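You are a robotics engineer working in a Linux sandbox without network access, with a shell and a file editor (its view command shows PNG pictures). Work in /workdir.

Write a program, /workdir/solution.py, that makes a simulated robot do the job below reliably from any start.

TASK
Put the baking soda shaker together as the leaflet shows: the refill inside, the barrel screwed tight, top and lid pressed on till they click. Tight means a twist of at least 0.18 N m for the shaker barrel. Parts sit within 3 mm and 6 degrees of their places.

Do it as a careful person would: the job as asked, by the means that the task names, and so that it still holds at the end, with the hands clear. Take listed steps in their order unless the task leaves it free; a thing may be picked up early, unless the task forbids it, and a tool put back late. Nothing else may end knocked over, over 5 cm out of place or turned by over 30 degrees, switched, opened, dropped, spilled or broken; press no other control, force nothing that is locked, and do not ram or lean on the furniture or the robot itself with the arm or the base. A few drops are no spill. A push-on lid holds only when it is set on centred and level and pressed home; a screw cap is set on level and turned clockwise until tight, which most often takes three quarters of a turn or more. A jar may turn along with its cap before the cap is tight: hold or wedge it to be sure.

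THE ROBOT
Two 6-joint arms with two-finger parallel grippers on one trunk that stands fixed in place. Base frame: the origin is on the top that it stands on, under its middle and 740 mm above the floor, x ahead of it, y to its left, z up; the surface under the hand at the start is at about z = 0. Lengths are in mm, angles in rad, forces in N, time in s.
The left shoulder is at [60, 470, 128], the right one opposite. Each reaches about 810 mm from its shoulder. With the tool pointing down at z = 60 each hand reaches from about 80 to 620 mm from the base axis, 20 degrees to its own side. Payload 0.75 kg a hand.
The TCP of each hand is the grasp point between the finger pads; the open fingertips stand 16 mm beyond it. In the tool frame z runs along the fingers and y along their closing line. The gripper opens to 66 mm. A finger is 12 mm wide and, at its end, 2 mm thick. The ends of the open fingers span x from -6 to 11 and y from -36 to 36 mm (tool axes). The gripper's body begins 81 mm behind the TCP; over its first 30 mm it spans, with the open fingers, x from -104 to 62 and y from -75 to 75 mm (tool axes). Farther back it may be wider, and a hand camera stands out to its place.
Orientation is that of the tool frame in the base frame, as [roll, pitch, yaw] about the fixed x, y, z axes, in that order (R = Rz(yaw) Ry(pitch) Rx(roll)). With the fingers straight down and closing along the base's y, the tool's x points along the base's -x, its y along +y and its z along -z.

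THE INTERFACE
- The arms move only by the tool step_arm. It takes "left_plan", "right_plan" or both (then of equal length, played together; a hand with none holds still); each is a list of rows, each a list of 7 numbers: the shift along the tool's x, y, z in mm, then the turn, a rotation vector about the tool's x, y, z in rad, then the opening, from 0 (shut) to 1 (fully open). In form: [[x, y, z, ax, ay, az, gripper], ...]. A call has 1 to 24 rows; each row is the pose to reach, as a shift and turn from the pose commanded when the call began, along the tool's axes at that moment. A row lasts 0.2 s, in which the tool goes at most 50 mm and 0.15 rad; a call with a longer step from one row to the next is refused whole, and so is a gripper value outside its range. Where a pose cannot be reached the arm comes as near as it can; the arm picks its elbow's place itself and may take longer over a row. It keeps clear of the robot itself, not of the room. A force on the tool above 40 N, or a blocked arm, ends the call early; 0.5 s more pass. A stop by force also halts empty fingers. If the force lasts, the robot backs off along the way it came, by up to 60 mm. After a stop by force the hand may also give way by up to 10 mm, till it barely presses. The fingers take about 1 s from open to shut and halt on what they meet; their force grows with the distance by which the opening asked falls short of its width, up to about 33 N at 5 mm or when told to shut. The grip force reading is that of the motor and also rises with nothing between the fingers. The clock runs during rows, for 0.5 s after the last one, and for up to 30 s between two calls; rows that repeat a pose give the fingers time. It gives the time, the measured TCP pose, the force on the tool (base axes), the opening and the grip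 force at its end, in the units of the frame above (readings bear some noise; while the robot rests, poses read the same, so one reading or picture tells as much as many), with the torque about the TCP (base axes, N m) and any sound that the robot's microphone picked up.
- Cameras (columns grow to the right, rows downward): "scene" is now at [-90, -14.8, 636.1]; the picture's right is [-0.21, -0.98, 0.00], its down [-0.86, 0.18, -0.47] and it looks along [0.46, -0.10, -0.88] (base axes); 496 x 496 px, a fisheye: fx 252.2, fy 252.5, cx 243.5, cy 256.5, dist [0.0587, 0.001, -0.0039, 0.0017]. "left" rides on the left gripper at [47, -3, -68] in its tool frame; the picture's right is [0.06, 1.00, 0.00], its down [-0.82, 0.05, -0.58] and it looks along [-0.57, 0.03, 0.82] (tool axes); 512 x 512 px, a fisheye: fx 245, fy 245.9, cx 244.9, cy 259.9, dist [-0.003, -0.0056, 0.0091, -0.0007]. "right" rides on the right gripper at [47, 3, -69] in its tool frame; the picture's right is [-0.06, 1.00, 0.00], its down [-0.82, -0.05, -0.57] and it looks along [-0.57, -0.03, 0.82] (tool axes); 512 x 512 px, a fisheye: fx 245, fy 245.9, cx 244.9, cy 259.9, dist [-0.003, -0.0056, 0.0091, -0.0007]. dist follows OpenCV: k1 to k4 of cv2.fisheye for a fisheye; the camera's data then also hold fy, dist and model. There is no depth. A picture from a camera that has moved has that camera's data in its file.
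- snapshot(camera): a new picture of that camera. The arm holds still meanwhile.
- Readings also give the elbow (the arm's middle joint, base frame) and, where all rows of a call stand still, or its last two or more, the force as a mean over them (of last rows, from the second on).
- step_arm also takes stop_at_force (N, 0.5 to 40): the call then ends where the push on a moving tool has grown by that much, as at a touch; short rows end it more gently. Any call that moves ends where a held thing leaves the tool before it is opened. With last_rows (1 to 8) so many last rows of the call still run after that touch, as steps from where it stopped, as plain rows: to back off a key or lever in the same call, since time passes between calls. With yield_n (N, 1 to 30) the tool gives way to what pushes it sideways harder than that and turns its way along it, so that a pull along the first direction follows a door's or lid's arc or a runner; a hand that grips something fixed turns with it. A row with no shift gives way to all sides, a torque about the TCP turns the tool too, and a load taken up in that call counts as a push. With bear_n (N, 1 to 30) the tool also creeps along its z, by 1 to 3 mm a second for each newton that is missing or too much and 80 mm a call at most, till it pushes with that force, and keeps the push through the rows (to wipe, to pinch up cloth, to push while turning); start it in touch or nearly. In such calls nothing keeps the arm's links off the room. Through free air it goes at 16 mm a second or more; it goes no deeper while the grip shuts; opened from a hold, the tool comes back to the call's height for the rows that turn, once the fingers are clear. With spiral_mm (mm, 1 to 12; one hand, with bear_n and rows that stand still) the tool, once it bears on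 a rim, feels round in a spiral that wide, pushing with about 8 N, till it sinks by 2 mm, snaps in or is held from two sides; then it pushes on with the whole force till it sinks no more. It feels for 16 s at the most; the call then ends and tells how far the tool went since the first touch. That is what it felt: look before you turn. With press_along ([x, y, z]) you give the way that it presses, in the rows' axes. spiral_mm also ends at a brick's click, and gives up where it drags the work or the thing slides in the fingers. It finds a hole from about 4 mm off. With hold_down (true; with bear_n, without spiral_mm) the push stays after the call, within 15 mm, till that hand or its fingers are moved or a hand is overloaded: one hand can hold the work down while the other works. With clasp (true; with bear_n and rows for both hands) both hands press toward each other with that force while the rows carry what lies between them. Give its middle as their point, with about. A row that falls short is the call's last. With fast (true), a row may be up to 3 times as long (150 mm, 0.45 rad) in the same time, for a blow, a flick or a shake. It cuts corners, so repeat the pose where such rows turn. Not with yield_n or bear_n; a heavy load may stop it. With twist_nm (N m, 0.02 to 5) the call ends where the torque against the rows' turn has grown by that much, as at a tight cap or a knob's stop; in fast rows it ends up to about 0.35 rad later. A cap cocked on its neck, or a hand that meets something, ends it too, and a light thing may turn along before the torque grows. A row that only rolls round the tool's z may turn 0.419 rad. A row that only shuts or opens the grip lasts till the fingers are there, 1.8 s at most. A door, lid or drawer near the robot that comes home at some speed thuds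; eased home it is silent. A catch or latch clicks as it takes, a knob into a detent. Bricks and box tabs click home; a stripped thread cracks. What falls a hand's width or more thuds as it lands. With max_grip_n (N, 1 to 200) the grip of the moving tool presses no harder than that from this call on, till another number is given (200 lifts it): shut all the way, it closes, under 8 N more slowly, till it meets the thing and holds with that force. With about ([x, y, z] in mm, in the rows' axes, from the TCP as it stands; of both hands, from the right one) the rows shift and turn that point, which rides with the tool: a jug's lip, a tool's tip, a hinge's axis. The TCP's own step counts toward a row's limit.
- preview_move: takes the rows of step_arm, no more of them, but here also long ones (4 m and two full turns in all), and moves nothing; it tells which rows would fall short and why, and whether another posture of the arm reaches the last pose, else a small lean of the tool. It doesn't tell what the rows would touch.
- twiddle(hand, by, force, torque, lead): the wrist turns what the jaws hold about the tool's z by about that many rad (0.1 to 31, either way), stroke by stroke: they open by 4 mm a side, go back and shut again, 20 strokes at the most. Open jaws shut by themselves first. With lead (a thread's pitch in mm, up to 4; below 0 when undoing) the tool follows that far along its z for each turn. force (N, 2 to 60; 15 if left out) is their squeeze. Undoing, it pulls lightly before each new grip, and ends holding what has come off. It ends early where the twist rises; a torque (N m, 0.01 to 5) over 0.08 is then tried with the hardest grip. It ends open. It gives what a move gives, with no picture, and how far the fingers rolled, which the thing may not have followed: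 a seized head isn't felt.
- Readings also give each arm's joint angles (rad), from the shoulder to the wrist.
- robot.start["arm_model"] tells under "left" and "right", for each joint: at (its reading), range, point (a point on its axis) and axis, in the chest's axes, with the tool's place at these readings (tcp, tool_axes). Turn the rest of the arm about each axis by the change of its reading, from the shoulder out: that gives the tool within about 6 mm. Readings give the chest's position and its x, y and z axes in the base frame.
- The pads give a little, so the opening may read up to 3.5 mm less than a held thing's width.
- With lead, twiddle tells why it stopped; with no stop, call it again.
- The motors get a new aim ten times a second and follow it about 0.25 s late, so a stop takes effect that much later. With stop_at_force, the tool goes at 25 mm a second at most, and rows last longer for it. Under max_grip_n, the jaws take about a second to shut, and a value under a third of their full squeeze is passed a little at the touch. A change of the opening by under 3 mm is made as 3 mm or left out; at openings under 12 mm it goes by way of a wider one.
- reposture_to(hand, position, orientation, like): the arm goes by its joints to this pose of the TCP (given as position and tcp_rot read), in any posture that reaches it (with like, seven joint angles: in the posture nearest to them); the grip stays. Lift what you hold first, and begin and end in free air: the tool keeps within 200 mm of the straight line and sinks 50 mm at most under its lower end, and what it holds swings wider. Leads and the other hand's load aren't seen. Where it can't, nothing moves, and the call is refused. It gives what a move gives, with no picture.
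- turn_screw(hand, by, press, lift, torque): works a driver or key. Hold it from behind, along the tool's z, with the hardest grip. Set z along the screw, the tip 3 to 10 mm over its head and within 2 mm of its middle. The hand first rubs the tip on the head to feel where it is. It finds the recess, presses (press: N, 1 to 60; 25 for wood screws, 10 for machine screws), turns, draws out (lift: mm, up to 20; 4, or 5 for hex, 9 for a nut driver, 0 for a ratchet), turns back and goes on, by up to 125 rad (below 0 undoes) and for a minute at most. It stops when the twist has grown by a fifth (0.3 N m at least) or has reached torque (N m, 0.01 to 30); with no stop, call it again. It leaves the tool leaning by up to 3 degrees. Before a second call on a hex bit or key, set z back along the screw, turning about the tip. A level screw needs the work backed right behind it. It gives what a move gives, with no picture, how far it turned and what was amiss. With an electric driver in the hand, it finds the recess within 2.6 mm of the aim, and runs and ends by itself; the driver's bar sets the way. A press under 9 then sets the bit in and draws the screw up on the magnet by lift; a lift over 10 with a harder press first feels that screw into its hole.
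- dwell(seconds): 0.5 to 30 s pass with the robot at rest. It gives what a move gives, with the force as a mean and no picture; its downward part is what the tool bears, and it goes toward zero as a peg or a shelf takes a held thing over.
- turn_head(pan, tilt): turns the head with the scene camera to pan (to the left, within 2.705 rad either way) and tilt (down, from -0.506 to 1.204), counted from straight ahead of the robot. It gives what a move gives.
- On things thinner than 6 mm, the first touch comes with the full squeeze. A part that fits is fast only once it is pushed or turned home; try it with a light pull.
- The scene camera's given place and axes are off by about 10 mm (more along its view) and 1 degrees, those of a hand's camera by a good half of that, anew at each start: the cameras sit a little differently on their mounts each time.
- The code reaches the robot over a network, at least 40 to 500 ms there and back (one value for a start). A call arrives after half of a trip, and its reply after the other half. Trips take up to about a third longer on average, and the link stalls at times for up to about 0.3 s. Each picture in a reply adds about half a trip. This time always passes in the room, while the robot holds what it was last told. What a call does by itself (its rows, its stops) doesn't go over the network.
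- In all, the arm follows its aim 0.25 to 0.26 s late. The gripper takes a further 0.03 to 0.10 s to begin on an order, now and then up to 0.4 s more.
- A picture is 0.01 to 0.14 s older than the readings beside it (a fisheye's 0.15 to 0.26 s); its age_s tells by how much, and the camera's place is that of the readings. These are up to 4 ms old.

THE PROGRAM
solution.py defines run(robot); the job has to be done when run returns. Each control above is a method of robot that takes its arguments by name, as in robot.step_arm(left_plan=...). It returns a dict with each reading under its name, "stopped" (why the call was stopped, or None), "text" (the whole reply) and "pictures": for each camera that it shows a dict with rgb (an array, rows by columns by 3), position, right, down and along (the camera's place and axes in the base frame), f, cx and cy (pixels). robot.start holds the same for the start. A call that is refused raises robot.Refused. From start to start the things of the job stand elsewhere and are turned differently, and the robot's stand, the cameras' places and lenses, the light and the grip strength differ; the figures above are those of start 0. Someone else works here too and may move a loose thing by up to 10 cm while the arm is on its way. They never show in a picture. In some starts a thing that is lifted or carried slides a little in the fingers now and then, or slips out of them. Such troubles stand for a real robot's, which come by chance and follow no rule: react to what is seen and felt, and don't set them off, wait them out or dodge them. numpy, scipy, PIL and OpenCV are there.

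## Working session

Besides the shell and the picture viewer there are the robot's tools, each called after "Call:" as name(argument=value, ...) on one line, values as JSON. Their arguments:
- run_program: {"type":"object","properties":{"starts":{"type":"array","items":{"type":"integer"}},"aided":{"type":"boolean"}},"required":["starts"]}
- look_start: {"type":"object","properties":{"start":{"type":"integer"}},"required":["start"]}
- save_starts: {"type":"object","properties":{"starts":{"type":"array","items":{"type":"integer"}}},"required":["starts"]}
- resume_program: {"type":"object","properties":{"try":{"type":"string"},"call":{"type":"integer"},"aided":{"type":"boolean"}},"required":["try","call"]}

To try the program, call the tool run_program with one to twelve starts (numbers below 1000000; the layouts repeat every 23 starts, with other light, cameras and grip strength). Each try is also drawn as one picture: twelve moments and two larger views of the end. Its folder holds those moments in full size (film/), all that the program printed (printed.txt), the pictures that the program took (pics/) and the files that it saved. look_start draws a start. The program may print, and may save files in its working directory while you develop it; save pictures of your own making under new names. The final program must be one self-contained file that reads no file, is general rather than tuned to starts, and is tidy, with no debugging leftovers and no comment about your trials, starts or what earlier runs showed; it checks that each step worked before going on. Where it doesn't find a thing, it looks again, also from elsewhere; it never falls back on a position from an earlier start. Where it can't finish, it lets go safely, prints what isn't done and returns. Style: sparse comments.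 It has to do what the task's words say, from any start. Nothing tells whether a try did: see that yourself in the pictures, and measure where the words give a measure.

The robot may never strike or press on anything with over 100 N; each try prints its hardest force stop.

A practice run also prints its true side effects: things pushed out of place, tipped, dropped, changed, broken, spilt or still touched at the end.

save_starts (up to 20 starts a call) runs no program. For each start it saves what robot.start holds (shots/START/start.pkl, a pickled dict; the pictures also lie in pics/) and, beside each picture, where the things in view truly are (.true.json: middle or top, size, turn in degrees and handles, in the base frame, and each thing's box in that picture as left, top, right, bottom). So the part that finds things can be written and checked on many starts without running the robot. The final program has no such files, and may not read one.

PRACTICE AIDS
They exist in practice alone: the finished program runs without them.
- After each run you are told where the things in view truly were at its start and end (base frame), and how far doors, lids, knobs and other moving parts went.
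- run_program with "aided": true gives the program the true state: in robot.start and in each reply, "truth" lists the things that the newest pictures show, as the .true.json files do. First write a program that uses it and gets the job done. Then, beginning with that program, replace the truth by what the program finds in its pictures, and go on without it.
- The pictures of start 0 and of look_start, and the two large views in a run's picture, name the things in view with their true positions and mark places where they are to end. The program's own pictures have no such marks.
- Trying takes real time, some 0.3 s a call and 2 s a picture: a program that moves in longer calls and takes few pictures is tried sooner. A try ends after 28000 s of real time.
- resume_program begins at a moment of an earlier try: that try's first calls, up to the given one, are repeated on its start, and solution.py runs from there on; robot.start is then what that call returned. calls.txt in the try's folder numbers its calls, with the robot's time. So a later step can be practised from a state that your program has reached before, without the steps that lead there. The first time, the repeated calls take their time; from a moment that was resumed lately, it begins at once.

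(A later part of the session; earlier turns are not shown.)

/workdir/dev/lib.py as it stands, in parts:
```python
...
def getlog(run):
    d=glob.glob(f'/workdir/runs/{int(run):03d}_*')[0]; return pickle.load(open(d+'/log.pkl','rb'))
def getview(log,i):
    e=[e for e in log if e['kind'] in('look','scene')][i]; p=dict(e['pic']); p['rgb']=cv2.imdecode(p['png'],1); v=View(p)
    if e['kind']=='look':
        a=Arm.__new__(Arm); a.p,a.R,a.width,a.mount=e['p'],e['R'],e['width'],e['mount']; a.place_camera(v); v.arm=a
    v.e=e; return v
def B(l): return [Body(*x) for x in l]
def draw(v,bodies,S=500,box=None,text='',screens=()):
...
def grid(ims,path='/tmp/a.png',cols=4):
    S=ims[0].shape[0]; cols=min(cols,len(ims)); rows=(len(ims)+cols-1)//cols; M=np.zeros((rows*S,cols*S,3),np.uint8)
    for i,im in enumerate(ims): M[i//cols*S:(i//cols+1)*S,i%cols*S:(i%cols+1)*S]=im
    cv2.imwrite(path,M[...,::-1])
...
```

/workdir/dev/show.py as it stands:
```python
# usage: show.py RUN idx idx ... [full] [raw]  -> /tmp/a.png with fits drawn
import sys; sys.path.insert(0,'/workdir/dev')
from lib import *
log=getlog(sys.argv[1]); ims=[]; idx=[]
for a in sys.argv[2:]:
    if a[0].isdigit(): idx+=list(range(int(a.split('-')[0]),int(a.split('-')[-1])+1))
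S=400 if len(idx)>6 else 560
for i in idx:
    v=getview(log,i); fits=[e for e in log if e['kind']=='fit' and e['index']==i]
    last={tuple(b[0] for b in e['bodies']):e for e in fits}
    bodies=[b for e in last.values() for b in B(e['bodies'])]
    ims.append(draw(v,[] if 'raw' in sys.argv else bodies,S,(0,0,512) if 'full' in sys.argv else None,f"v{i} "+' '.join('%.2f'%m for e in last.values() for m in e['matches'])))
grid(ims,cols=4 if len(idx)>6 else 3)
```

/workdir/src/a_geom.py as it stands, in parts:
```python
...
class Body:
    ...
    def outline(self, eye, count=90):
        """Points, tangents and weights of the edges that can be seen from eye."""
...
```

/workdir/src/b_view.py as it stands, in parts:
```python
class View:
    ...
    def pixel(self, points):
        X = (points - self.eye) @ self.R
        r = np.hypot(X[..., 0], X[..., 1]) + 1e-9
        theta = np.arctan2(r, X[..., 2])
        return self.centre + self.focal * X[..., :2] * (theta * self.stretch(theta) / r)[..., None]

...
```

Call:
run_program(starts=[19], aided=true)

```text
start 19: the program ran to its end; ended at 584 s after 430 calls; force stops 19, the hardest at 58 N; side effects: sh sieve is still touched; picture: runs/013_start19/film.png
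truly, at the start (base frame, mm): shaker cup middle [254.0, 125.0, 38.0], turned 15.0 degrees; baking soda refill middle [256.0, 251.0, 50.0], turned 135.0 degrees; shaker seal middle [306.0, 396.0, 13.0], turned -92.0 degrees; grip band middle [280.0, 0.0, 23.0], turned -22.0 degrees; lump sieve middle [197.0, -228.0, 17.0], turned 31.0 degrees; shaker barrel middle [218.0, 374.0, 38.0], turned -32.0 degrees; sprinkler top middle [298.0, -173.0, 25.0], turned 11.0 degrees; shaker lid middle [109.0, 76.0, 6.0], turned -167.0 degrees; shaker board middle [357.0, 84.0, 5.0], turned -92.0 degrees; shaker leaflet middle [677.0, 80.0, 133.0], turned -90.0 degrees
truly, at the end (base frame, mm): shaker cup middle [299.0, -27.0, 38.0], turned 13.0 degrees; shaker seal middle [302.0, 390.0, 13.0], turned -87.0 degrees; grip band middle [446.0, 118.0, 39.0], turned 40.0 degrees; lump sieve middle [187.0, -21.0, 108.0], turned 139.0 degrees; shaker barrel middle [310.0, -78.0, 38.0], turned -167.0 degrees; sprinkler top middle [298.0, -173.0, 25.0], turned 11.0 degrees; shaker lid middle [109.0, 76.0, 6.0], turned -167.0 degrees; shaker board middle [357.0, 84.0, 5.0], turned -92.0 degrees
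  -5.5   8.4] [-14.3  -5.1] seats [ 0.   3.8 30.  33.8] side [0.  2.  0.1 4.6]
[422 576s v111]   goal 3 level 4.03 off [-0. -1.  0.] F [1.8 6.2 2.5] true [-107.     8.    93.5]
[423 578s v111]   < step_arm ['hardest press of base, trunk or arm so far: 31 N']
[424 578s v112]   find sieve match 0.69 moved [ 0. -0. -0.] ang 0.13 tool [ 0.1 -0.  25.8] axis [ 0.8 -1.1] true [193. -19. 110.] 14 140.0
[424 578s v112]   stack [0.02, 0.0, 0.0, 0.16] moved [-1.6 -0.4 -0.2] ang 0.23 cup [208.3  -4.7   8.2] [-14.1  -5.2] seats [ 0.   3.8 30.  33.8] side [0.  2.  0.1 4.6]
[424 578s v112]   goal 3 level 3.06 off [ 2.9 -0.1  0.1] F [1.  3.4 1.9] true [-106.     8.    93.5]
[425 580s v112]   < step_arm ['hardest press of base, trunk or arm so far: 31 N']
[426 580s v113]   find sieve match 0.69 moved [-0.  0.  0.] ang 0.07 tool [ 0.1 -0.1 25.8] axis [ 0.9 -1.1] true [191. -19. 110.] 13 139.0
[426 580s v113]   stack [0.04, 0.0, 0.0, 0.17] moved [-2.1 -0.1 -0.4] ang 0.24 cup [206.6  -4.3   8.2] [-14.3  -5.3] seats [ 0.   3.8 30.  33.8] side [0.  2.1 0.1 4.6]
[426 580s v113]   goal 3 level 2.35 off [2.4 0.5 0. ] F [0.4 4.4 0.7] true [-108.     8.    93.5]
[427 582s v113]   < step_arm ['hardest press of base, trunk or arm so far: 31 N']
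[428 582s v114]   find sieve match 0.72 moved [-0. -0. -0.] ang 0.14 tool [ 0.1 -0.1 25.8] axis [ 0.9 -1. ] true [187. -18. 110.] 14 139.0
[428 582s v114]   stack [0.02, 0.0, 0.0, 0.09] moved [-1.1  0.7  0.2] ang 0.11 cup [205.8  -4.7   7.7] [-14.4  -5.3] seats [ 0.   3.8 30.  33.8] side [0.  2.1 0.1 4.5]
[428 582s v114]   goal 3 level 3.86 off [ 0.  -1.3  0. ] F [0.4 4.1 1.8] true [-112.     9.    93.5]
[429 583s v114]   < step_arm ['hardest press of base, trunk or arm so far: 31 N']
[430 583s v115]   find sieve match 0.7 moved [ 0. -0.  0.] ang 0.12 tool [ 0.1 -0.1 25.8] axis [ 0.7 -0.9] true [187. -21. 108.] 14 139.0
[430 583s v115]   stack [0.04, 0.0, 0.0, 0.13] moved [-2.7  0.3 -0.5] ang 0.22 cup [203.4  -4.5   7.5] [-14.6  -5.4] seats [ 0.   3.8 30.  33.8] side [0.  2.1 0.1 4.5]
[430 583s v115]   goal 3 level 2.17 off [2.4 1.5 0. ] F [ 0.  -1.1 -1.6] true [-112.     6.    91.5]
Traceback (most recent call last):
  File "solution.py", line 842, in run
    try: _run(_Spy(robot))
         ~~~~^^^^^^^^^^^^^
  File "solution.py", line 804, in run
    job.add(name); break
    ~~~~~~~^^^^^^
  File "solution.py", line 754, in add
    else: raise Failed('no way in')
          ^^^^^^^^^^^^^^^^^^^^^^^^^
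<run_path>.Failed: no way in

real 525 cpu 42
```

```bash
cd /workdir && grep -v "hardest press" runs/013_start19/printed.txt | cut -c1-200 | awk '/plan seal/{f=1} f' | head -75; grep -n "DROPPED\|PLACED" runs/013_start19/printed.txt | cut -c1-200
```

```text
[100 120s v27] plan seal left room 22.2 roll -2.0
[105 130s v28]   find seal match 0.79 moved [-0.2  5.  -1.4] ang 2.97 tool [ 3.8 -5.1 56.9] axis [-1.6  2.5] true [306. 396.  13.] 0 -92.0
[107 132s v29]   find seal match 0.71 moved [ 0.7 -1.7  0.5] ang 0.95 tool [-0.9  2.1 31.6] axis [0.8 0.6] true [306. 396.  13.] 0 -92.0
[110 136s v29]   go err [ 0.   0.8 -0.2] rot [0.1 0.1 0.1] F [ 4.8 -1.1 -1.3]
[112 137s v30]   find seal match 0.67 moved [ 0.1 -0.7 -0.2] ang 0.38 tool [ 0.5  0.1 20.7] axis [ 0.1 -0. ] true [306. 396.  13.] 0 -92.0
[113 139s v30] grip seal 57.0 0.6
[115 140s v31]   find seal match 0.17 moved [0.7 3.2 0.4] ang 2.04 tool [ 3.2 -1.6 19.6] axis [2.1 0.8] true [305. 394.  13.] 0 -89.0
[115 140s v31] lifted seal 57.0
[115 140s v31] DROPPED lost
[119 148s v31] plan seal left room 20.65 roll -2.0
[123 156s v32]   find seal match 0.78 moved [-0.4  5.5 -1.5] ang 3.32 tool [ 3.4 -5.1 54.9] axis [-2.   2.8] true [305. 394.  13.] 0 -89.0
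[125 158s v33]   find seal match 0.73 moved [ 0.8 -1.6  0.1] ang 0.8 tool [-0.8  2.4 29.8] axis [ 0.7 -0. ] true [305. 394.  13.] 0 -89.0
[127 160s v33]   go err [-0.3 -0.2  0.7] rot [-0.   0.1  0.1] F [-5.4  2.5 -0.2]
[129 162s v34]   find seal match 0.66 moved [ 0.3 -0.7  0.2] ang 0.47 tool [ 0.6  0.4 19.9] axis [ 0.5 -0.2] true [305. 394.  13.] 0 -89.0
[130 163s v34] grip seal 57.0 0.3
[132 165s v35]   find seal match 0.16 moved [ 1.8  2.1 -1. ] ang 0.64 tool [ 3.4  0.1 19.8] axis [ 0.4 -0.9] true [301. 394.  13.] 0 -94.0
[132 165s v35] lifted seal 57.0
[132 165s v35] DROPPED lost
[136 173s v35] plan seal left room 13.8 roll -0.0
[140 177s v36]   find seal match 0.77 moved [ 2.4  6.2 -1.3] ang 3.76 tool [ 0.6  8.  57.7] axis [-2.3 -3. ] true [301. 394.  13.] 0 -94.0
[142 179s v37]   find seal match 0.65 moved [ 0.6 -1.1  0.7] ang 0.49 tool [ 0.7 -0.1 32. ] axis [-0.2  0.3] true [301. 394.  13.] 0 -94.0
[144 182s v37]   go err [-0.3  0.1 -0. ] rot [-0.   0.1 -0.1] F [ 1.8 -1.3 -1.6]
[146 183s v38]   find seal match 0.63 moved [ 0.4 -0.7  0.2] ang 0.63 tool [ 1.1 -0.6 20.4] axis [0.3 0.1] true [301. 394.  13.] 0 -94.0
[147 185s v38] grip seal 57.4 0.7
[149 186s v39]   find seal match 0.62 moved [-0.1  0.4 -6. ] ang 3.01 tool [-0.2  0.1 24.9] axis [ 3.6 -0.2] true [301. 390.  52.] 0 -94.0
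[149 186s v39] lifted seal 57.4
[152 192s v39]   go err [-0.9 -0.5  1.5] rot [ 0.3 -0.3  0.3] F [  5.9 -15.1  -0.1]
[153 192s v40]   find seal match 0.15 moved [-1.7 -0.8 -1.3] ang 0.45 tool [ 1.7  0.3 26.1] axis [3.2 0.1] true [302. 390.  13.] 0 -87.0
[153 192s v40]   stack [0.77, 0.86] moved [-0.   6.9  9. ] ang 2.28 cup [201.1  -9.3   4.4] [-2.1 -2.9] seats [0.  0.8] side [0.  2.7]
[155 195s v41]   find seal match 0.17 moved [-0.8 -1.4 -0.9] ang 0.92 tool [ 3.2 -0.5 27. ] axis [2.3 0.1] true [302. 390.  13.] 0 -87.0
[155 195s v41]   stack [0.29, 0.1] moved [-0.  -0.4  0.1] ang 0.29 cup [201.7  -9.4   4.4] [-2.3 -3.2] seats [0.  0.8] side [0.  2.7]
[155 195s v41]   goal 36.13 level 35.2 off [0.4 2.2 0. ] F [ 1.7 -5.   2.1] true [112. 417.   0.]
[157 197s v42]   find seal match 0.18 moved [ 0.1 -1.5 -0.5] ang 0.44 tool [ 3.8 -1.9 27.4] axis [ 2.7 -0. ] true [302. 390.  13.] 0 -87.0
[157 197s v42]   stack [0.35, 0.15] moved [ 0.6 -2.   0.2] ang 0.38 cup [201.9 -10.9   4.1] [-2.1 -3.5] seats [0.  0.8] side [0.  2.8]
[157 197s v42]   goal 3 level 2.26 off [-1.8  0.8 -0.1] F [-0.1  0.1  3.6] true [112. 417.   0.]
[159 199s v43]   find seal match 0.23 moved [1.  0.3 0.1] ang 1.18 tool [ 2.7 -2.1 27.3] axis [ 3.9 -0.2] true [302. 390.  13.] 0 -87.0
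[159 199s v43]   stack [0.4, 0.29] moved [-0.2 -2.2 -1. ] ang 0.05 cup [203.1 -13.    5. ] [-2.1 -3.5] seats [0.  0.9] side [0.  2.7]
[159 199s v43]   goal 3 level 4.63 off [-0.2  0.4 -0. ] F [-1.9  7.8 -2.1] true [112. 417.   0.]
[161 201s v44]   find seal match 0.36 moved [ 0.   0.8 -0.8] ang 0.83 tool [ 2.2 -1.5 28.1] axis [4.6 0.2] true [302. 390.  13.] 0 -87.0
[161 201s v44]   stack [0.39, 0.49] moved [ 0.8 -1.4 -2.6] ang 0.56 cup [202.4 -15.    7.6] [-1.7 -3.2] seats [0.  0.9] side [0.  2.7]
[161 201s v44]   goal -4 level -7.47 off [-1.2  1.8 -0.1] F [ 3.1 -9.8  1.6] true [112. 417.   0.]
[163 203s v45]   find seal match 0.46 moved [ 0.6  2.3 -0.3] ang 1.23 tool [ 0.4  0.2 28.5] axis [5.8 0.4] true [302. 390.  13.] 0 -87.0
[163 203s v45]   goal -18.2 level -21.18 F [-0.7  2.4  2.3] w 57.0 true [112. 417.   0.]
[165 204s v46]   find seal match 0.37 moved [ 0.1  0.5 -0.1] ang 0.77 tool [-0.   0.6 28.6] axis [ 6.5 -0.1] true [302. 390.  13.] 0 -87.0
[165 204s v46]   goal -24.18 level -23.27 F [ 2.9 -7.4  2.1] w 57.0 true [112. 417.   0.]
[167 206s v47]   find seal match 0.0 moved [0. 0. 0.] ang 0.0 tool [-0.   0.6 28.6] axis [ 6.5 -0.1] true [302. 390.  13.] 0 -87.0
[167 206s v47]   goal -26.27 level -27.7 F [  3.4 -10.3   0.4] w 57.0 true [112. 417.   0.]
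[169 207s v48]   find seal match 0.0 moved [0. 0. 0.] ang 0.0 tool [-0.   0.6 28.6] axis [ 6.5 -0.1] true [302. 390.  13.] 0 -87.0
[169 207s v48]   goal -30.7 level -28.03 F [ 2.6 -8.1  1.6] w 57.0 true [112. 417.   0.]
[172 210s v49]   stack [0.68, 0.63, 0.0] moved [-0.4  1.5  2.1] ang 0.47 cup [202.1 -13.3   5.5] [-1.9 -3.5] seats [ 0.   1.2 30. ] side [0.  2.3 0.1]
[172 210s v49] PLACED seal true [112. 417.   0.] 0 (array([190., -27.,  38.]), 0, 48.0)
[172 210s v49] plan barrel left room 244.57 roll -0.0
[177 218s v50]   find barrel match 0.71 moved [ 5.2 11.2 -0.3] ang 3.93 tool [  5.   12.3 103.5] axis [-2.9 -3. ] true [218. 374.  38.] 0 -32.0
[179 220s v51]   find barrel match 0.58 moved [-0.1 -1.   0.1] ang 0.48 tool [ 2.2 -0.9 82.2] axis [-0.6 -0. ] true [218. 374.  38.] 0 -32.0
[181 222s v51]   go err [-0.3 -0.7 -0.1] rot [-0.3  0.2  0.4] F [ 2.8 -2.6  1. ]
[183 224s v52]   find barrel match 0.58 moved [-0.3 -2.6  0.3] ang 0.21 tool [-1.8 -1.7 54.9] axis [ 0.1 -0.2] true [218. 374.  38.] 0 -32.0
[185 226s v53]   find barrel match 0.58 moved [ 0.5  0.4 -0.3] ang 0.28 tool [-0.   0.8 54.3] axis [0.3 0.4] true [218. 374.  38.] 0 -32.0
[187 229s v53] grip barrel 51.1 32.8
[189 230s v54]   find barrel match 0.49 moved [ 0.8 -0.4 -1.5] ang 2.19 tool [-0.5  0.3 56.1] axis [ 1.9 -0.8] true [215. 370.  81.] 0 -37.0
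[189 230s v54] lifted barrel 50.8
[192 238s v54]   go err [ 0.2 -0.4  0.6] rot [0.1 0.2 0.2] F [ 0.4  1.4 -2.1]
[193 238s v55]   find barrel match 0.48 moved [-0.4 -0.5 -0.5] ang 2.69 tool [ 1.4  0.1 56.6] axis [-0.7 -0.1] true [210.  13. 138.] 2 58.0
[193 238s v55]   stack [0.75, 0.72, 0.0] moved [-3.4  3.7  1.8] ang 1.71 cup [201.2  -8.    3.9] [-3.3 -4.5] seats [ 0.   0.1 30. ] side [0.  2.8 0.1]
[195 240s v56]   find barrel match 0.53 moved [-0.7 -1.2  1.1] ang 1.2 tool [ 3.2 -0.1 55.4] axis [-1.7  0.6] true [185. -25. 124.] 3 58.0
[195 240s v56]   stack [0.38, 0.31, 0.0] moved [ 0.1 -1.5  0.9] ang 0.13 cup [202.5  -8.6   3.1] [-3.2 -4.6] seats [ 0.   0.1 30. ] side [0.  2.8 0.1]
[195 240s v56]   goal 34.06 level 34.34 off [ 0.8  1.1 -0. ] F [-3.9 14.7 -4.2] true [-5.  2. 86.]
[197 243s v57]   find barrel match 0.47 moved [ 0.5  0.7 -0.4] ang 0.7 tool [ 2.3 -0.6 55.9] axis [-1.4  1.2] true [190. -29. 111.] 2 58.0
[197 243s v57]   stack [0.36, 0.35, 0.0] moved [-0.1 -1.6  0.2] ang 0.08 cup [203.9  -9.2   3. ] [-3.2 -4.6] seats [ 0.   0.1 30. ] side [0.  2.8 0.1]
[197 243s v57]   goal 3 level 21.44 off [ 2.7 -3.6  0.1] F [ 0.4 -7.5 23.1] true [-1. -1. 72.]
[199 244s v58]   find barrel match 0.52 moved [ 0.1 -0.1  0. ] ang 0.19 tool [ 2.3 -0.8 55.8] axis [-1.5  1.4] true [191. -29. 112.] 1 58.0
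[199 244s v58]   stack [0.35, 0.39, 0.0] moved [ 0.  -0.5 -0. ] ang 0.18 cup [204.3  -9.5   3. ] [-3.  -4.5] seats [ 0.   0.1 30. ] side [0.  2.8 0.1]
[199 244s v58]   goal 3 level 21.32 off [ 2.4 -3.8  0. ] F [-4.  13.1 18.2] true [ 0.  0. 73.]
[201 246s v59]   find barrel match 0.36 moved [0.7 0.  0.5] ang 1.35 tool [ 1.7 -2.  55.3] axis [-1.   2.6] true [188. -26. 109.] 7 58.0
[201 246s v59]   stack [0.54, 0.32, 0.0] moved [-1.8 -1.  -0.9] ang 0.23 cup [205.8  -8.5   4.1] [-2.8 -4.4] seats [ 0.   0.1 30. ] side [0.  2.8 0.1]
[201 246s v59]   goal 3 level 15.62 off [ 1.7  1.  -0. ] F [-1.  -2.5 27.2] true [-3.  2. 71.]
26:[51 66s v9] DROPPED the part slipped out of the fingers
68:[100 120s v27] PLACED refill true [1. 0. 5.] 0 (array([190., -27.,  38.]), 0, 48.0)
77:[115 140s v31] DROPPED lost
86:[132 165s v35] DROPPED lost
119:[172 210s v49] PLACED seal true [112. 417.   0.] 0 (array([190., -27.,  38.]), 0, 48.0)
182:[266 328s v69] PLACED barrel true [ 0.  0. 52.] 0 (array([200., -13.,  38.]), 0, 18.0)
207:[300 391s v77] DROPPED lost
247:[337 459s v85] DROPPED lost
288:[375 523s v93] DROPPED lost
```

```bash
cd /workdir && grep -v "hardest press" runs/013_start19/printed.txt | cut -c1-220 | awk '/^\[24[0-9]/{f=1} f' | head -42;  python3 dev/show.py 13 30 31 38 39 76 77 full raw
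```

```text
[241 294s v66]   screw 1 [207.2 -11.1  89.3] [3.2 9.3] q 0.04 F [-0.6  1.8 15.1] T [-0.34, 0.23, 0.02] true [201. -17.  89.] 2 7.0 [201. -15.  39.] 2 25.0
[243 297s v66]   screw 2 [214.  -11.5  90.2] [4.1 8.8] q -1.14 F [ 2.3 -3.1 15.5] T [-0.23, -0.41, 0.06] true [207. -19.  90.] 5 -60.0 [204. -16.  40.] 5 24.0
[245 299s v66]   screw 3 [211.5 -14.4  90.6] [3.6 8. ] q -2.36 F [ 0.6 -1.2 15.2] T [-0.95, 0.04, 0.01] true [201. -19.  89.] 4 -128.0 [202. -16.  40.] 3 22.0
[247 304s v66]   back [207.8 -11.5  90.1]
[248 304s v67]   find barrel match 0.27 moved [-1.9  6.5 -0.7] ang 0.4 tool [-0.7  4.4 51.2] axis [-5.   0.5] true [192. -14.  92.] 6 137.0
[252 309s v67]   screw 0 [209.  -13.8  89.3] [3.5 8.5] q 1.25 F [ 1.8 -3.6 14.5] T [-0.58, 0.09, 0.04] true [200. -17.  90.] 1 70.0 [200. -16.  39.] 1 24.0
[254 312s v67]   screw 1 [207.6 -12.1  87.7] [3.6 8.9] q 0.05 F [ 1.1 -0.3 15.2] T [-0.01, -0.01, 0.1] true [201. -16.  89.] 0 0.0 [201. -16.  38.] 0 23.0
[256 314s v67]   screw 2 [212.4 -13.3  89.9] [4.2 8.4] q -1.15 F [ 1.9 -1.7 15.2] T [-0.56, -0.51, -0.01] true [207. -20.  90.] 5 -68.0 [203. -16.  41.] 5 21.0
[258 317s v67]   screw 3 [208.4 -14.9  90.7] [3.6 8.2] q -2.36 F [ 0.9  0.1 15.7] T [-0.83, 0.19, 0.01] true [199. -22.  90.] 7 -137.0 [201. -17.  41.] 7 17.0
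[260 322s v67]   back [211.9  -9.9  90.7]
[261 322s v68]   find barrel match 0.29 moved [-5.1  4.7 -0.4] ang 4.83 tool [-0.1  7.6 50.5] axis [-0.6 -1.8] true [198. -14.  91.] 2 133.0
[266 328s v69]   stack [0.29, 0.18, 0.0, 0.25] moved [-2.  -1.7 -3.3] ang 3.49 cup [210.8  -1.4   8. ] [-5.1 -7.1] seats [ 0.   3.4 30.  34.1] side [0.  2.1 0.  4.9]
[266 328s v69] PLACED barrel true [ 0.  0. 52.] 0 (array([200., -13.,  38.]), 0, 18.0)
[266 328s v69] plan band left room 16.43 roll -1.8
[268 332s v69]   < step_arm ['left hand out of reach, approached as far as the arm can: row 7 (row 7: joint 6 at its end (1 is at the shoulder); short by 4.0 mm and 0.157 rad)']
[271 338s v70]   find band match 0.28 moved [  8.9   7.8 -17.2] ang 1.66 tool [ -6.4  -1.7 102.3] axis [2.2 1.3] true [279.   0.  26.] 27 -28.0
[274 346s v70] plan band left room 46.43 roll -0.0
[277 353s v70]   < step_arm ['stopped in row 5 (left hand): the force on the tool passed its limit at 47 N (the readings are from after the stop); the commanded pose is now the measured one']
[278 353s v71]   find band match 0.3 moved [  8.5 -16.3  14.2] ang 2.45 tool [ 10.  -27.9  81.7] axis [1.4 3.8] true [419.  98.  39.] 90 -151.0
[281 360s v71] plan band left room 46.43 roll -0.0
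[284 366s v71]   < step_arm ['stopped in row 5 (left hand): the force on the tool passed its limit at 49 N (the readings are from after the stop); the commanded pose is now the measured one']
[285 366s v72]   find band match 0.31 moved [  6.  -14.3  16.1] ang 13.92 tool [  0.5 -27.4  82.3] axis [13.5 -1.4] true [419.  97.  39.] 90 -151.0
[289 377s v72]   < step_arm ['the left wrist leant on something, up to 5 N', 'stopped in row 17 (left hand): the force on the tool passed its limit at 46 N (the readings are from after the stop); the commanded pose is no
[289 377s v72]   go err [ -1.   84.3 -13.3] rot [ -3.8 -14.2   3.1] F [ 2.6 -6.5 -4.2]
[291 379s v73]   find band match 0.19 moved [ 1.2  1.6 -1.2] ang 1.79 tool [ 30.6 -71.3  51.4] axis [7.4 0.6] true [419.  97.  39.] 90 -151.0
[293 382s v74]   find band match 0.16 moved [-0.8  1.1  1.9] ang 2.39 tool [ 59.  -60.3  44.8] axis [ 0.6 -0.4] true [419.  97.  39.] 90 -151.0
[295 385s v75]   find band match 0.17 moved [ 1.7 -0.4  1.5] ang 0.87 tool [ 75.5 -54.6  36.8] axis [-2.8  0.4] true [419.  97.  39.] 90 -151.0
[297 388s v76]   find band match 0.27 moved [ 0.  -0.2 -1. ] ang 4.86 tool [ 60.5 -60.1  20.3] axis [-5.   6.8] true [419.  97.  39.] 90 -151.0
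[298 390s v76] grip band 58.0 0.0
[300 391s v77]   find band match 0.17 moved [ 0.1 -1.  -0.7] ang 2.14 tool [60.1 -2.5 20.3] axis [-3.9  5.1] true [419.  97.  39.] 90 -151.0
[300 391s v77] lifted band 58.0
[300 391s v77] DROPPED lost
[304 398s v77] plan band left room 46.32 roll -0.0
[308 405s v78]   find band match 0.29 moved [10.4 -9.2 18.6] ang 0.84 tool [ 51.  -55.   85.4] axis [-2.3  2.2] true [419.  97.  39.] 90 -151.0
[311 411s v78] plan band left room 46.32 roll -0.0
[315 418s v79]   find band match 0.28 moved [ 8.7 -8.3 18.1] ang 2.01 tool [ 52.6 -53.9  79.4] axis [-4.3  1.8] true [419.  97.  39.] 90 -151.0
[318 424s v79] plan band left room 46.32 roll -0.0
[322 430s v80]   find band match 0.26 moved [ 11.5 -10.1  17.9] ang 2.68 tool [ 46.8 -54.1  86.9] axis [-0.4  3.6] true [419.  97.  39.] 90 -151.0
[326 441s v80]   go err [-55.7  30.5  -1.5] rot [ 1.5  0.7 15.9] F [ 4.  -8.9 -2.2]
[328 444s v81]   find band match 0.21 moved [-0.8  1.5  0.1] ang 1.23 tool [ 77.3 -11.7  39.3] axis [-5.9 -0.8] true [419.  97.  39.] 90 -151.0
[330 448s v82]   find band match 0.22 moved [ 0.4 -0.1  0.1] ang 0.73 tool [80.8 -8.1 36.7] axis [-6.6 -1.3] true [419.  97.  39.] 90 -151.0
[332 452s v83]   find band match 0.21 moved [-1.2  0.5  0.3] ang 1.52 tool [81.8 -6.7 33.7] axis [-5.9 -0. ] true [419.  97.  39.] 90 -151.0
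```

View /tmp/a.png

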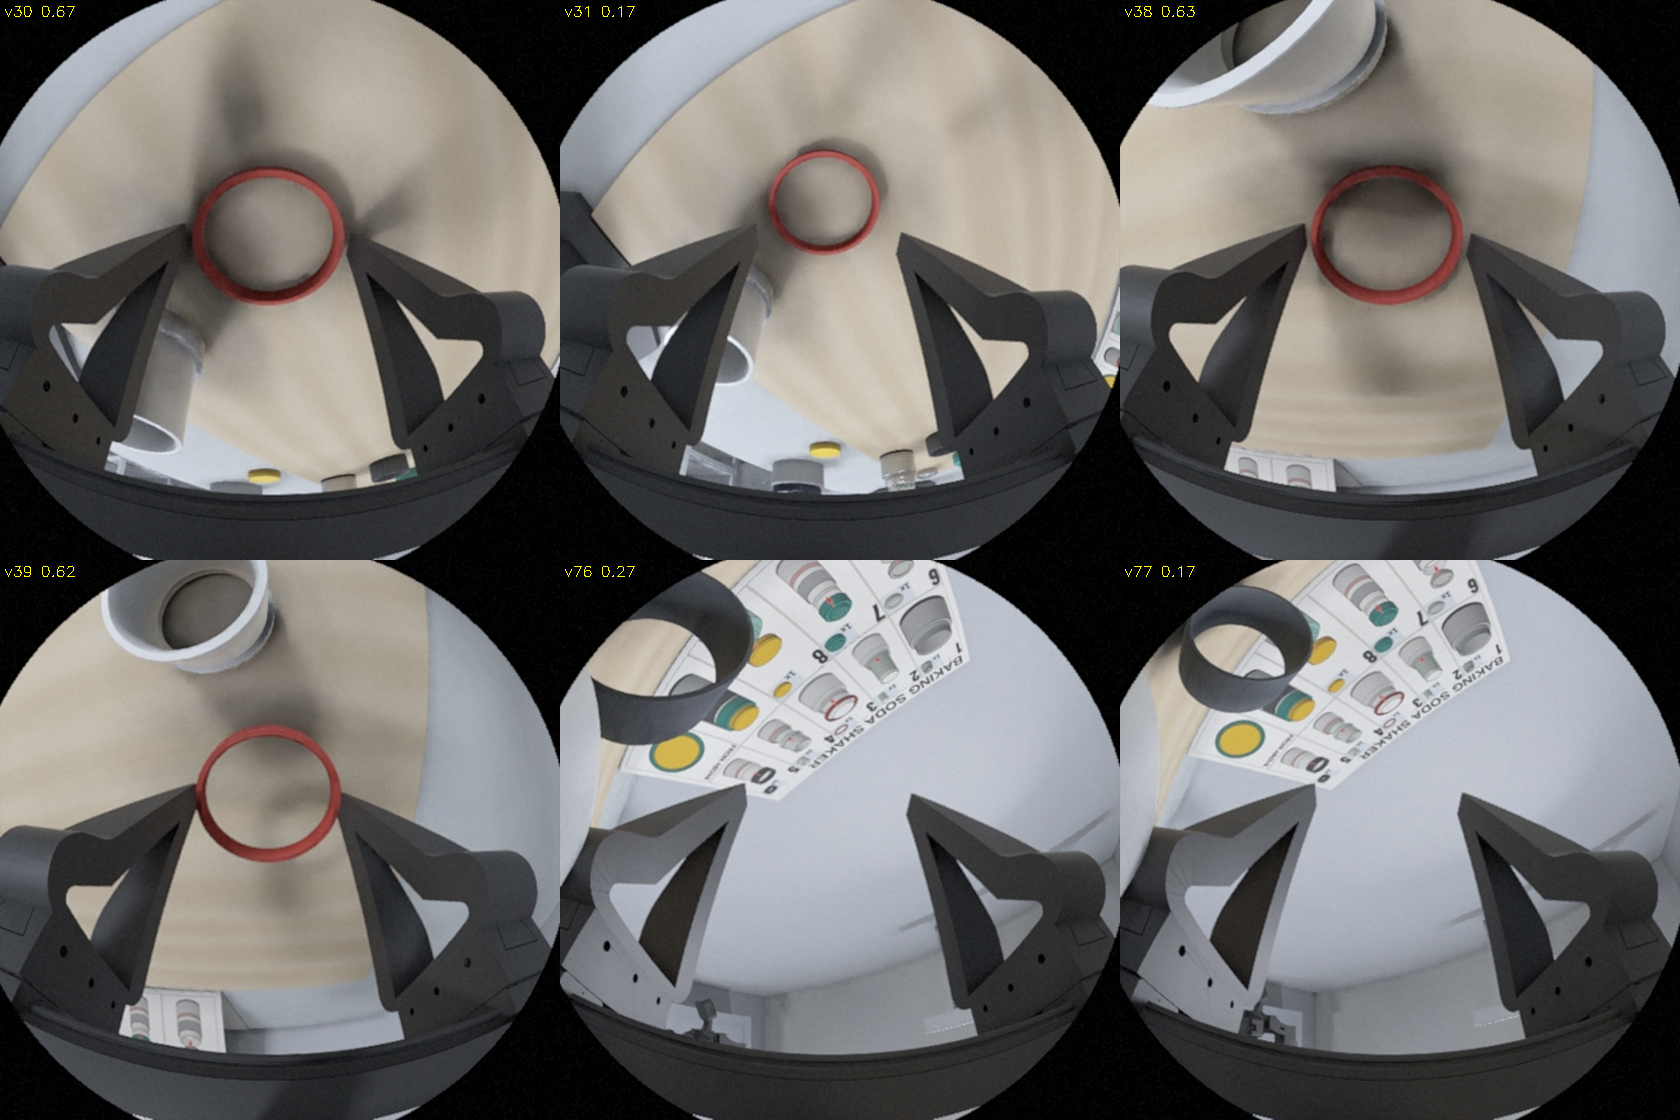

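```bash
cd /workdir && cat > /tmp/z.py <<'E'
import sys; sys.path.insert(0,'/workdir/dev')
from lib import *
ims=[]
for run,i in [(12,1),(12,2),(12,14),(12,21)]:
    log=getlog(run); v=getview(log,i)
    e=[e for e in log if e['kind']=='fit' and e['index']==i and e['bodies'][0][0]=='cup'][-1]
    b=B(e['bodies'])
    P=v.pixel(b[0].outline(v.eye)[0]); mid=(P.min(0)+P.max(0))/2; h=int((P.max(0)-P.min(0)).max()/2+10); box=(int(mid[0])-h,int(mid[1])-h,2*h)
    ims.append((draw(v,[],450,box,f'{run} {i}'),draw(v,b,450,box)))
grid([a for a,b in ims]+[b for a,b in ims],cols=4)
E
python3 /tmp/z.py; cat dev/calprof.py
```

```text
import sys; sys.path.insert(0,'/workdir/dev')
from vis0 import *
from kin import *
import pickle
np.set_printoptions(suppress=True,linewidth=200,precision=2)
P={
 'cup':(dict(R=29.5,H=58,zs=38,rn=25.5,ri=23.5,zf=3,rf=29.3,ri2=23.5),lambda p:dict(tubes=[(0,p['R'],0,4),(p['ri'],p['R'],0,p['zs']),(p['ri'],p['rn'],p['zs'],p['H'])],rings=[(p['rf'],0),(p['R'],p['zf']),(p['R'],p['zs']),(p['rn'],p['H']),(p['ri'],p['H'])])),
 'refill':(dict(R=21.5,H=82,z1=5,z2=13),lambda p:dict(tubes=[(0,p['R'],0,p['H'])],rings=[(p['R'],0),(p['R'],p['H']),(p['R'],p['z1']),(p['R'],p['z2'])])),
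 'seal':(dict(R=29.5,H=8,ri=26.5),lambda p:dict(tubes=[(p['ri'],p['R'],0,p['H'])],rings=[(p['R'],0),(p['R'],p['H']),(p['ri'],0),(p['ri'],p['H'])])),
 'barrel':(dict(R=29.5,H=58,zs=12,ro=26.5,ri=23.5,zi=12),lambda p:dict(tubes=[(26.5,p['R'],0,p['zs']),(p['ri'],p['ro'],p['zi'],p['H'])],rings=[(p['R'],0),(p['R'],p['zs']),(p['ro'],p['H']),(p['ri'],p['H']),(p['ri'],p['zi'])])),
 'band':(dict(R=30,H=28,ri=27.5),lambda p:dict(tubes=[(p['ri'],p['R'],0,p['H'])],rings=[(p['R'],0),(p['R'],p['H']),(p['ri'],0),(p['ri'],p['H'])])),
 'sieve':(dict(R=26.5,H=15,zs=8,rp=22,ri=18.5),lambda p:dict(tubes=[(0,p['rp'],0,p['zs']),(0,p['R'],p['zs'],p['H'])],rings=[(p['rp'],0),(p['R'],p['zs']),(p['R'],p['H']),(p['ri'],p['H'])])),
 'top':(dict(R=30,H=31,zs=23,rb=22),lambda p:dict(tubes=[(0,p['R'],0,p['zs']),(0,p['rb'],p['zs'],p['H'])],rings=[(p['R'],0),(p['R'],p['zs']),(p['rb'],p['H'])])),
 'lid':(dict(R=25,H=12.5),lambda p:dict(tubes=[(0,p['R'],0,p['H'])],rings=[(p['R'],0),(p['R'],p['H'])])),
}
views={k:[] for k in P}
for run,s in (('003_start19',19),('005_start7',7),('006_start10',10)):
    st=pickle.load(open(f'shots/{s}/start.pkl','rb')); log=pickle.load(open(f'runs/{run}/log.pkl','rb'))
    M={side:mount(st['pictures'][side],*rd(st,side)[:2],66) for side in('left','right')}
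    last={}; cnt=0
    for l in log:
        if l[0]=='step': last=l[4]; continue
        side=l[1]
        if side not in l[4]['pictures']: continue
        v=View(l[4]['pictures'][side]); p,R,q=rd(last,side); v.p=p+R@M[side][0]; v.R=R@M[side][1]
        if last[side+'_width']<60: continue
        for t in l[4]['truth']:
            n=NAMES[t['name']]
            if n not in P: continue
            c=np.array(t['centre']); uv=v.px(c); d=np.linalg.norm(c-v.p)
            if d>190 or abs(uv[0]-250)>45 or uv[1]>330 or uv[1]<60 or (n=='top' and s==19) or (n=='cup' and s==10 and len(views[n])>6): continue
            a=np.array([0,0,1.])
            if t['tilt']>5: a=np.array([-np.sin(np.radians(t['tilt'])),0,np.cos(np.radians(t['tilt']))])
            m=P[n][1](P[n][0]); s_,c,a=coarse(v,m,c-a*P[n][0]['H']/2,a,40,np.arange(-16,17,4)); c,a,info=fit(v,m,c,a,wt=3000)
            views[n].append([v,c,a])
ims=[]
for n,(p,mk) in P.items():
    p0=dict(p); keys=list(p)
    for it in range(6):
        H=np.zeros((len(keys),)*2); b=np.zeros(len(keys))
        for V in views[n]:
            v,c,a=V; m=mk(p); c,a,info=fit(v,m,c,a,sched=(1.5,1,1),wt=300); V[1:]=c,a
            K=np.zeros((len(info['d']),len(keys)))
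            for j,k in enumerate(keys):
                m2=mk({**p,k:p[k]+1})
                for i in np.unique(info['I']):
                    s=info['I']==i
                    dr,dz=(np.subtract(m2['rings'][i],m['rings'][i]) if i<100 else (m2['tubes'][i-100][1]-m['tubes'][i-100][1],0))
                    K[s,j]=(info['G'][s]*(info['O'][s]*dr+a*dz)).sum(1)
            w=np.sqrt(info['w']); J=info['J']*w[:,None]; K=K*w[:,None]; K=K-J@np.linalg.lstsq(J,K,rcond=None)[0]
            H+=K.T@K; b+=K.T@(w*info['d'])
        pr=np.array([1e5 if k=='R' else 30 if k=='H' else 2 for k in keys])
        x=np.linalg.solve(H+np.diag(pr),b+pr*np.array([p0[k]-p[k] for k in keys]))
        for k,dx in zip(keys,x): p[k]+=dx
    print(n,len(views[n]),{k:round(float(x),2) for k,x in p.items()})
    V=sorted(views[n],key=lambda V:abs(unit(V[0].p-V[1])@V[2]))
    ims+= [draw(V[0][0],[(mk(p),*V[0][1:])],500)]+([draw(V[-1][0],[(mk(p),*V[-1][1:])],500)] if n in('cup','barrel','sieve','top') else [])
grid(ims,'/tmp/a.png',4)
```

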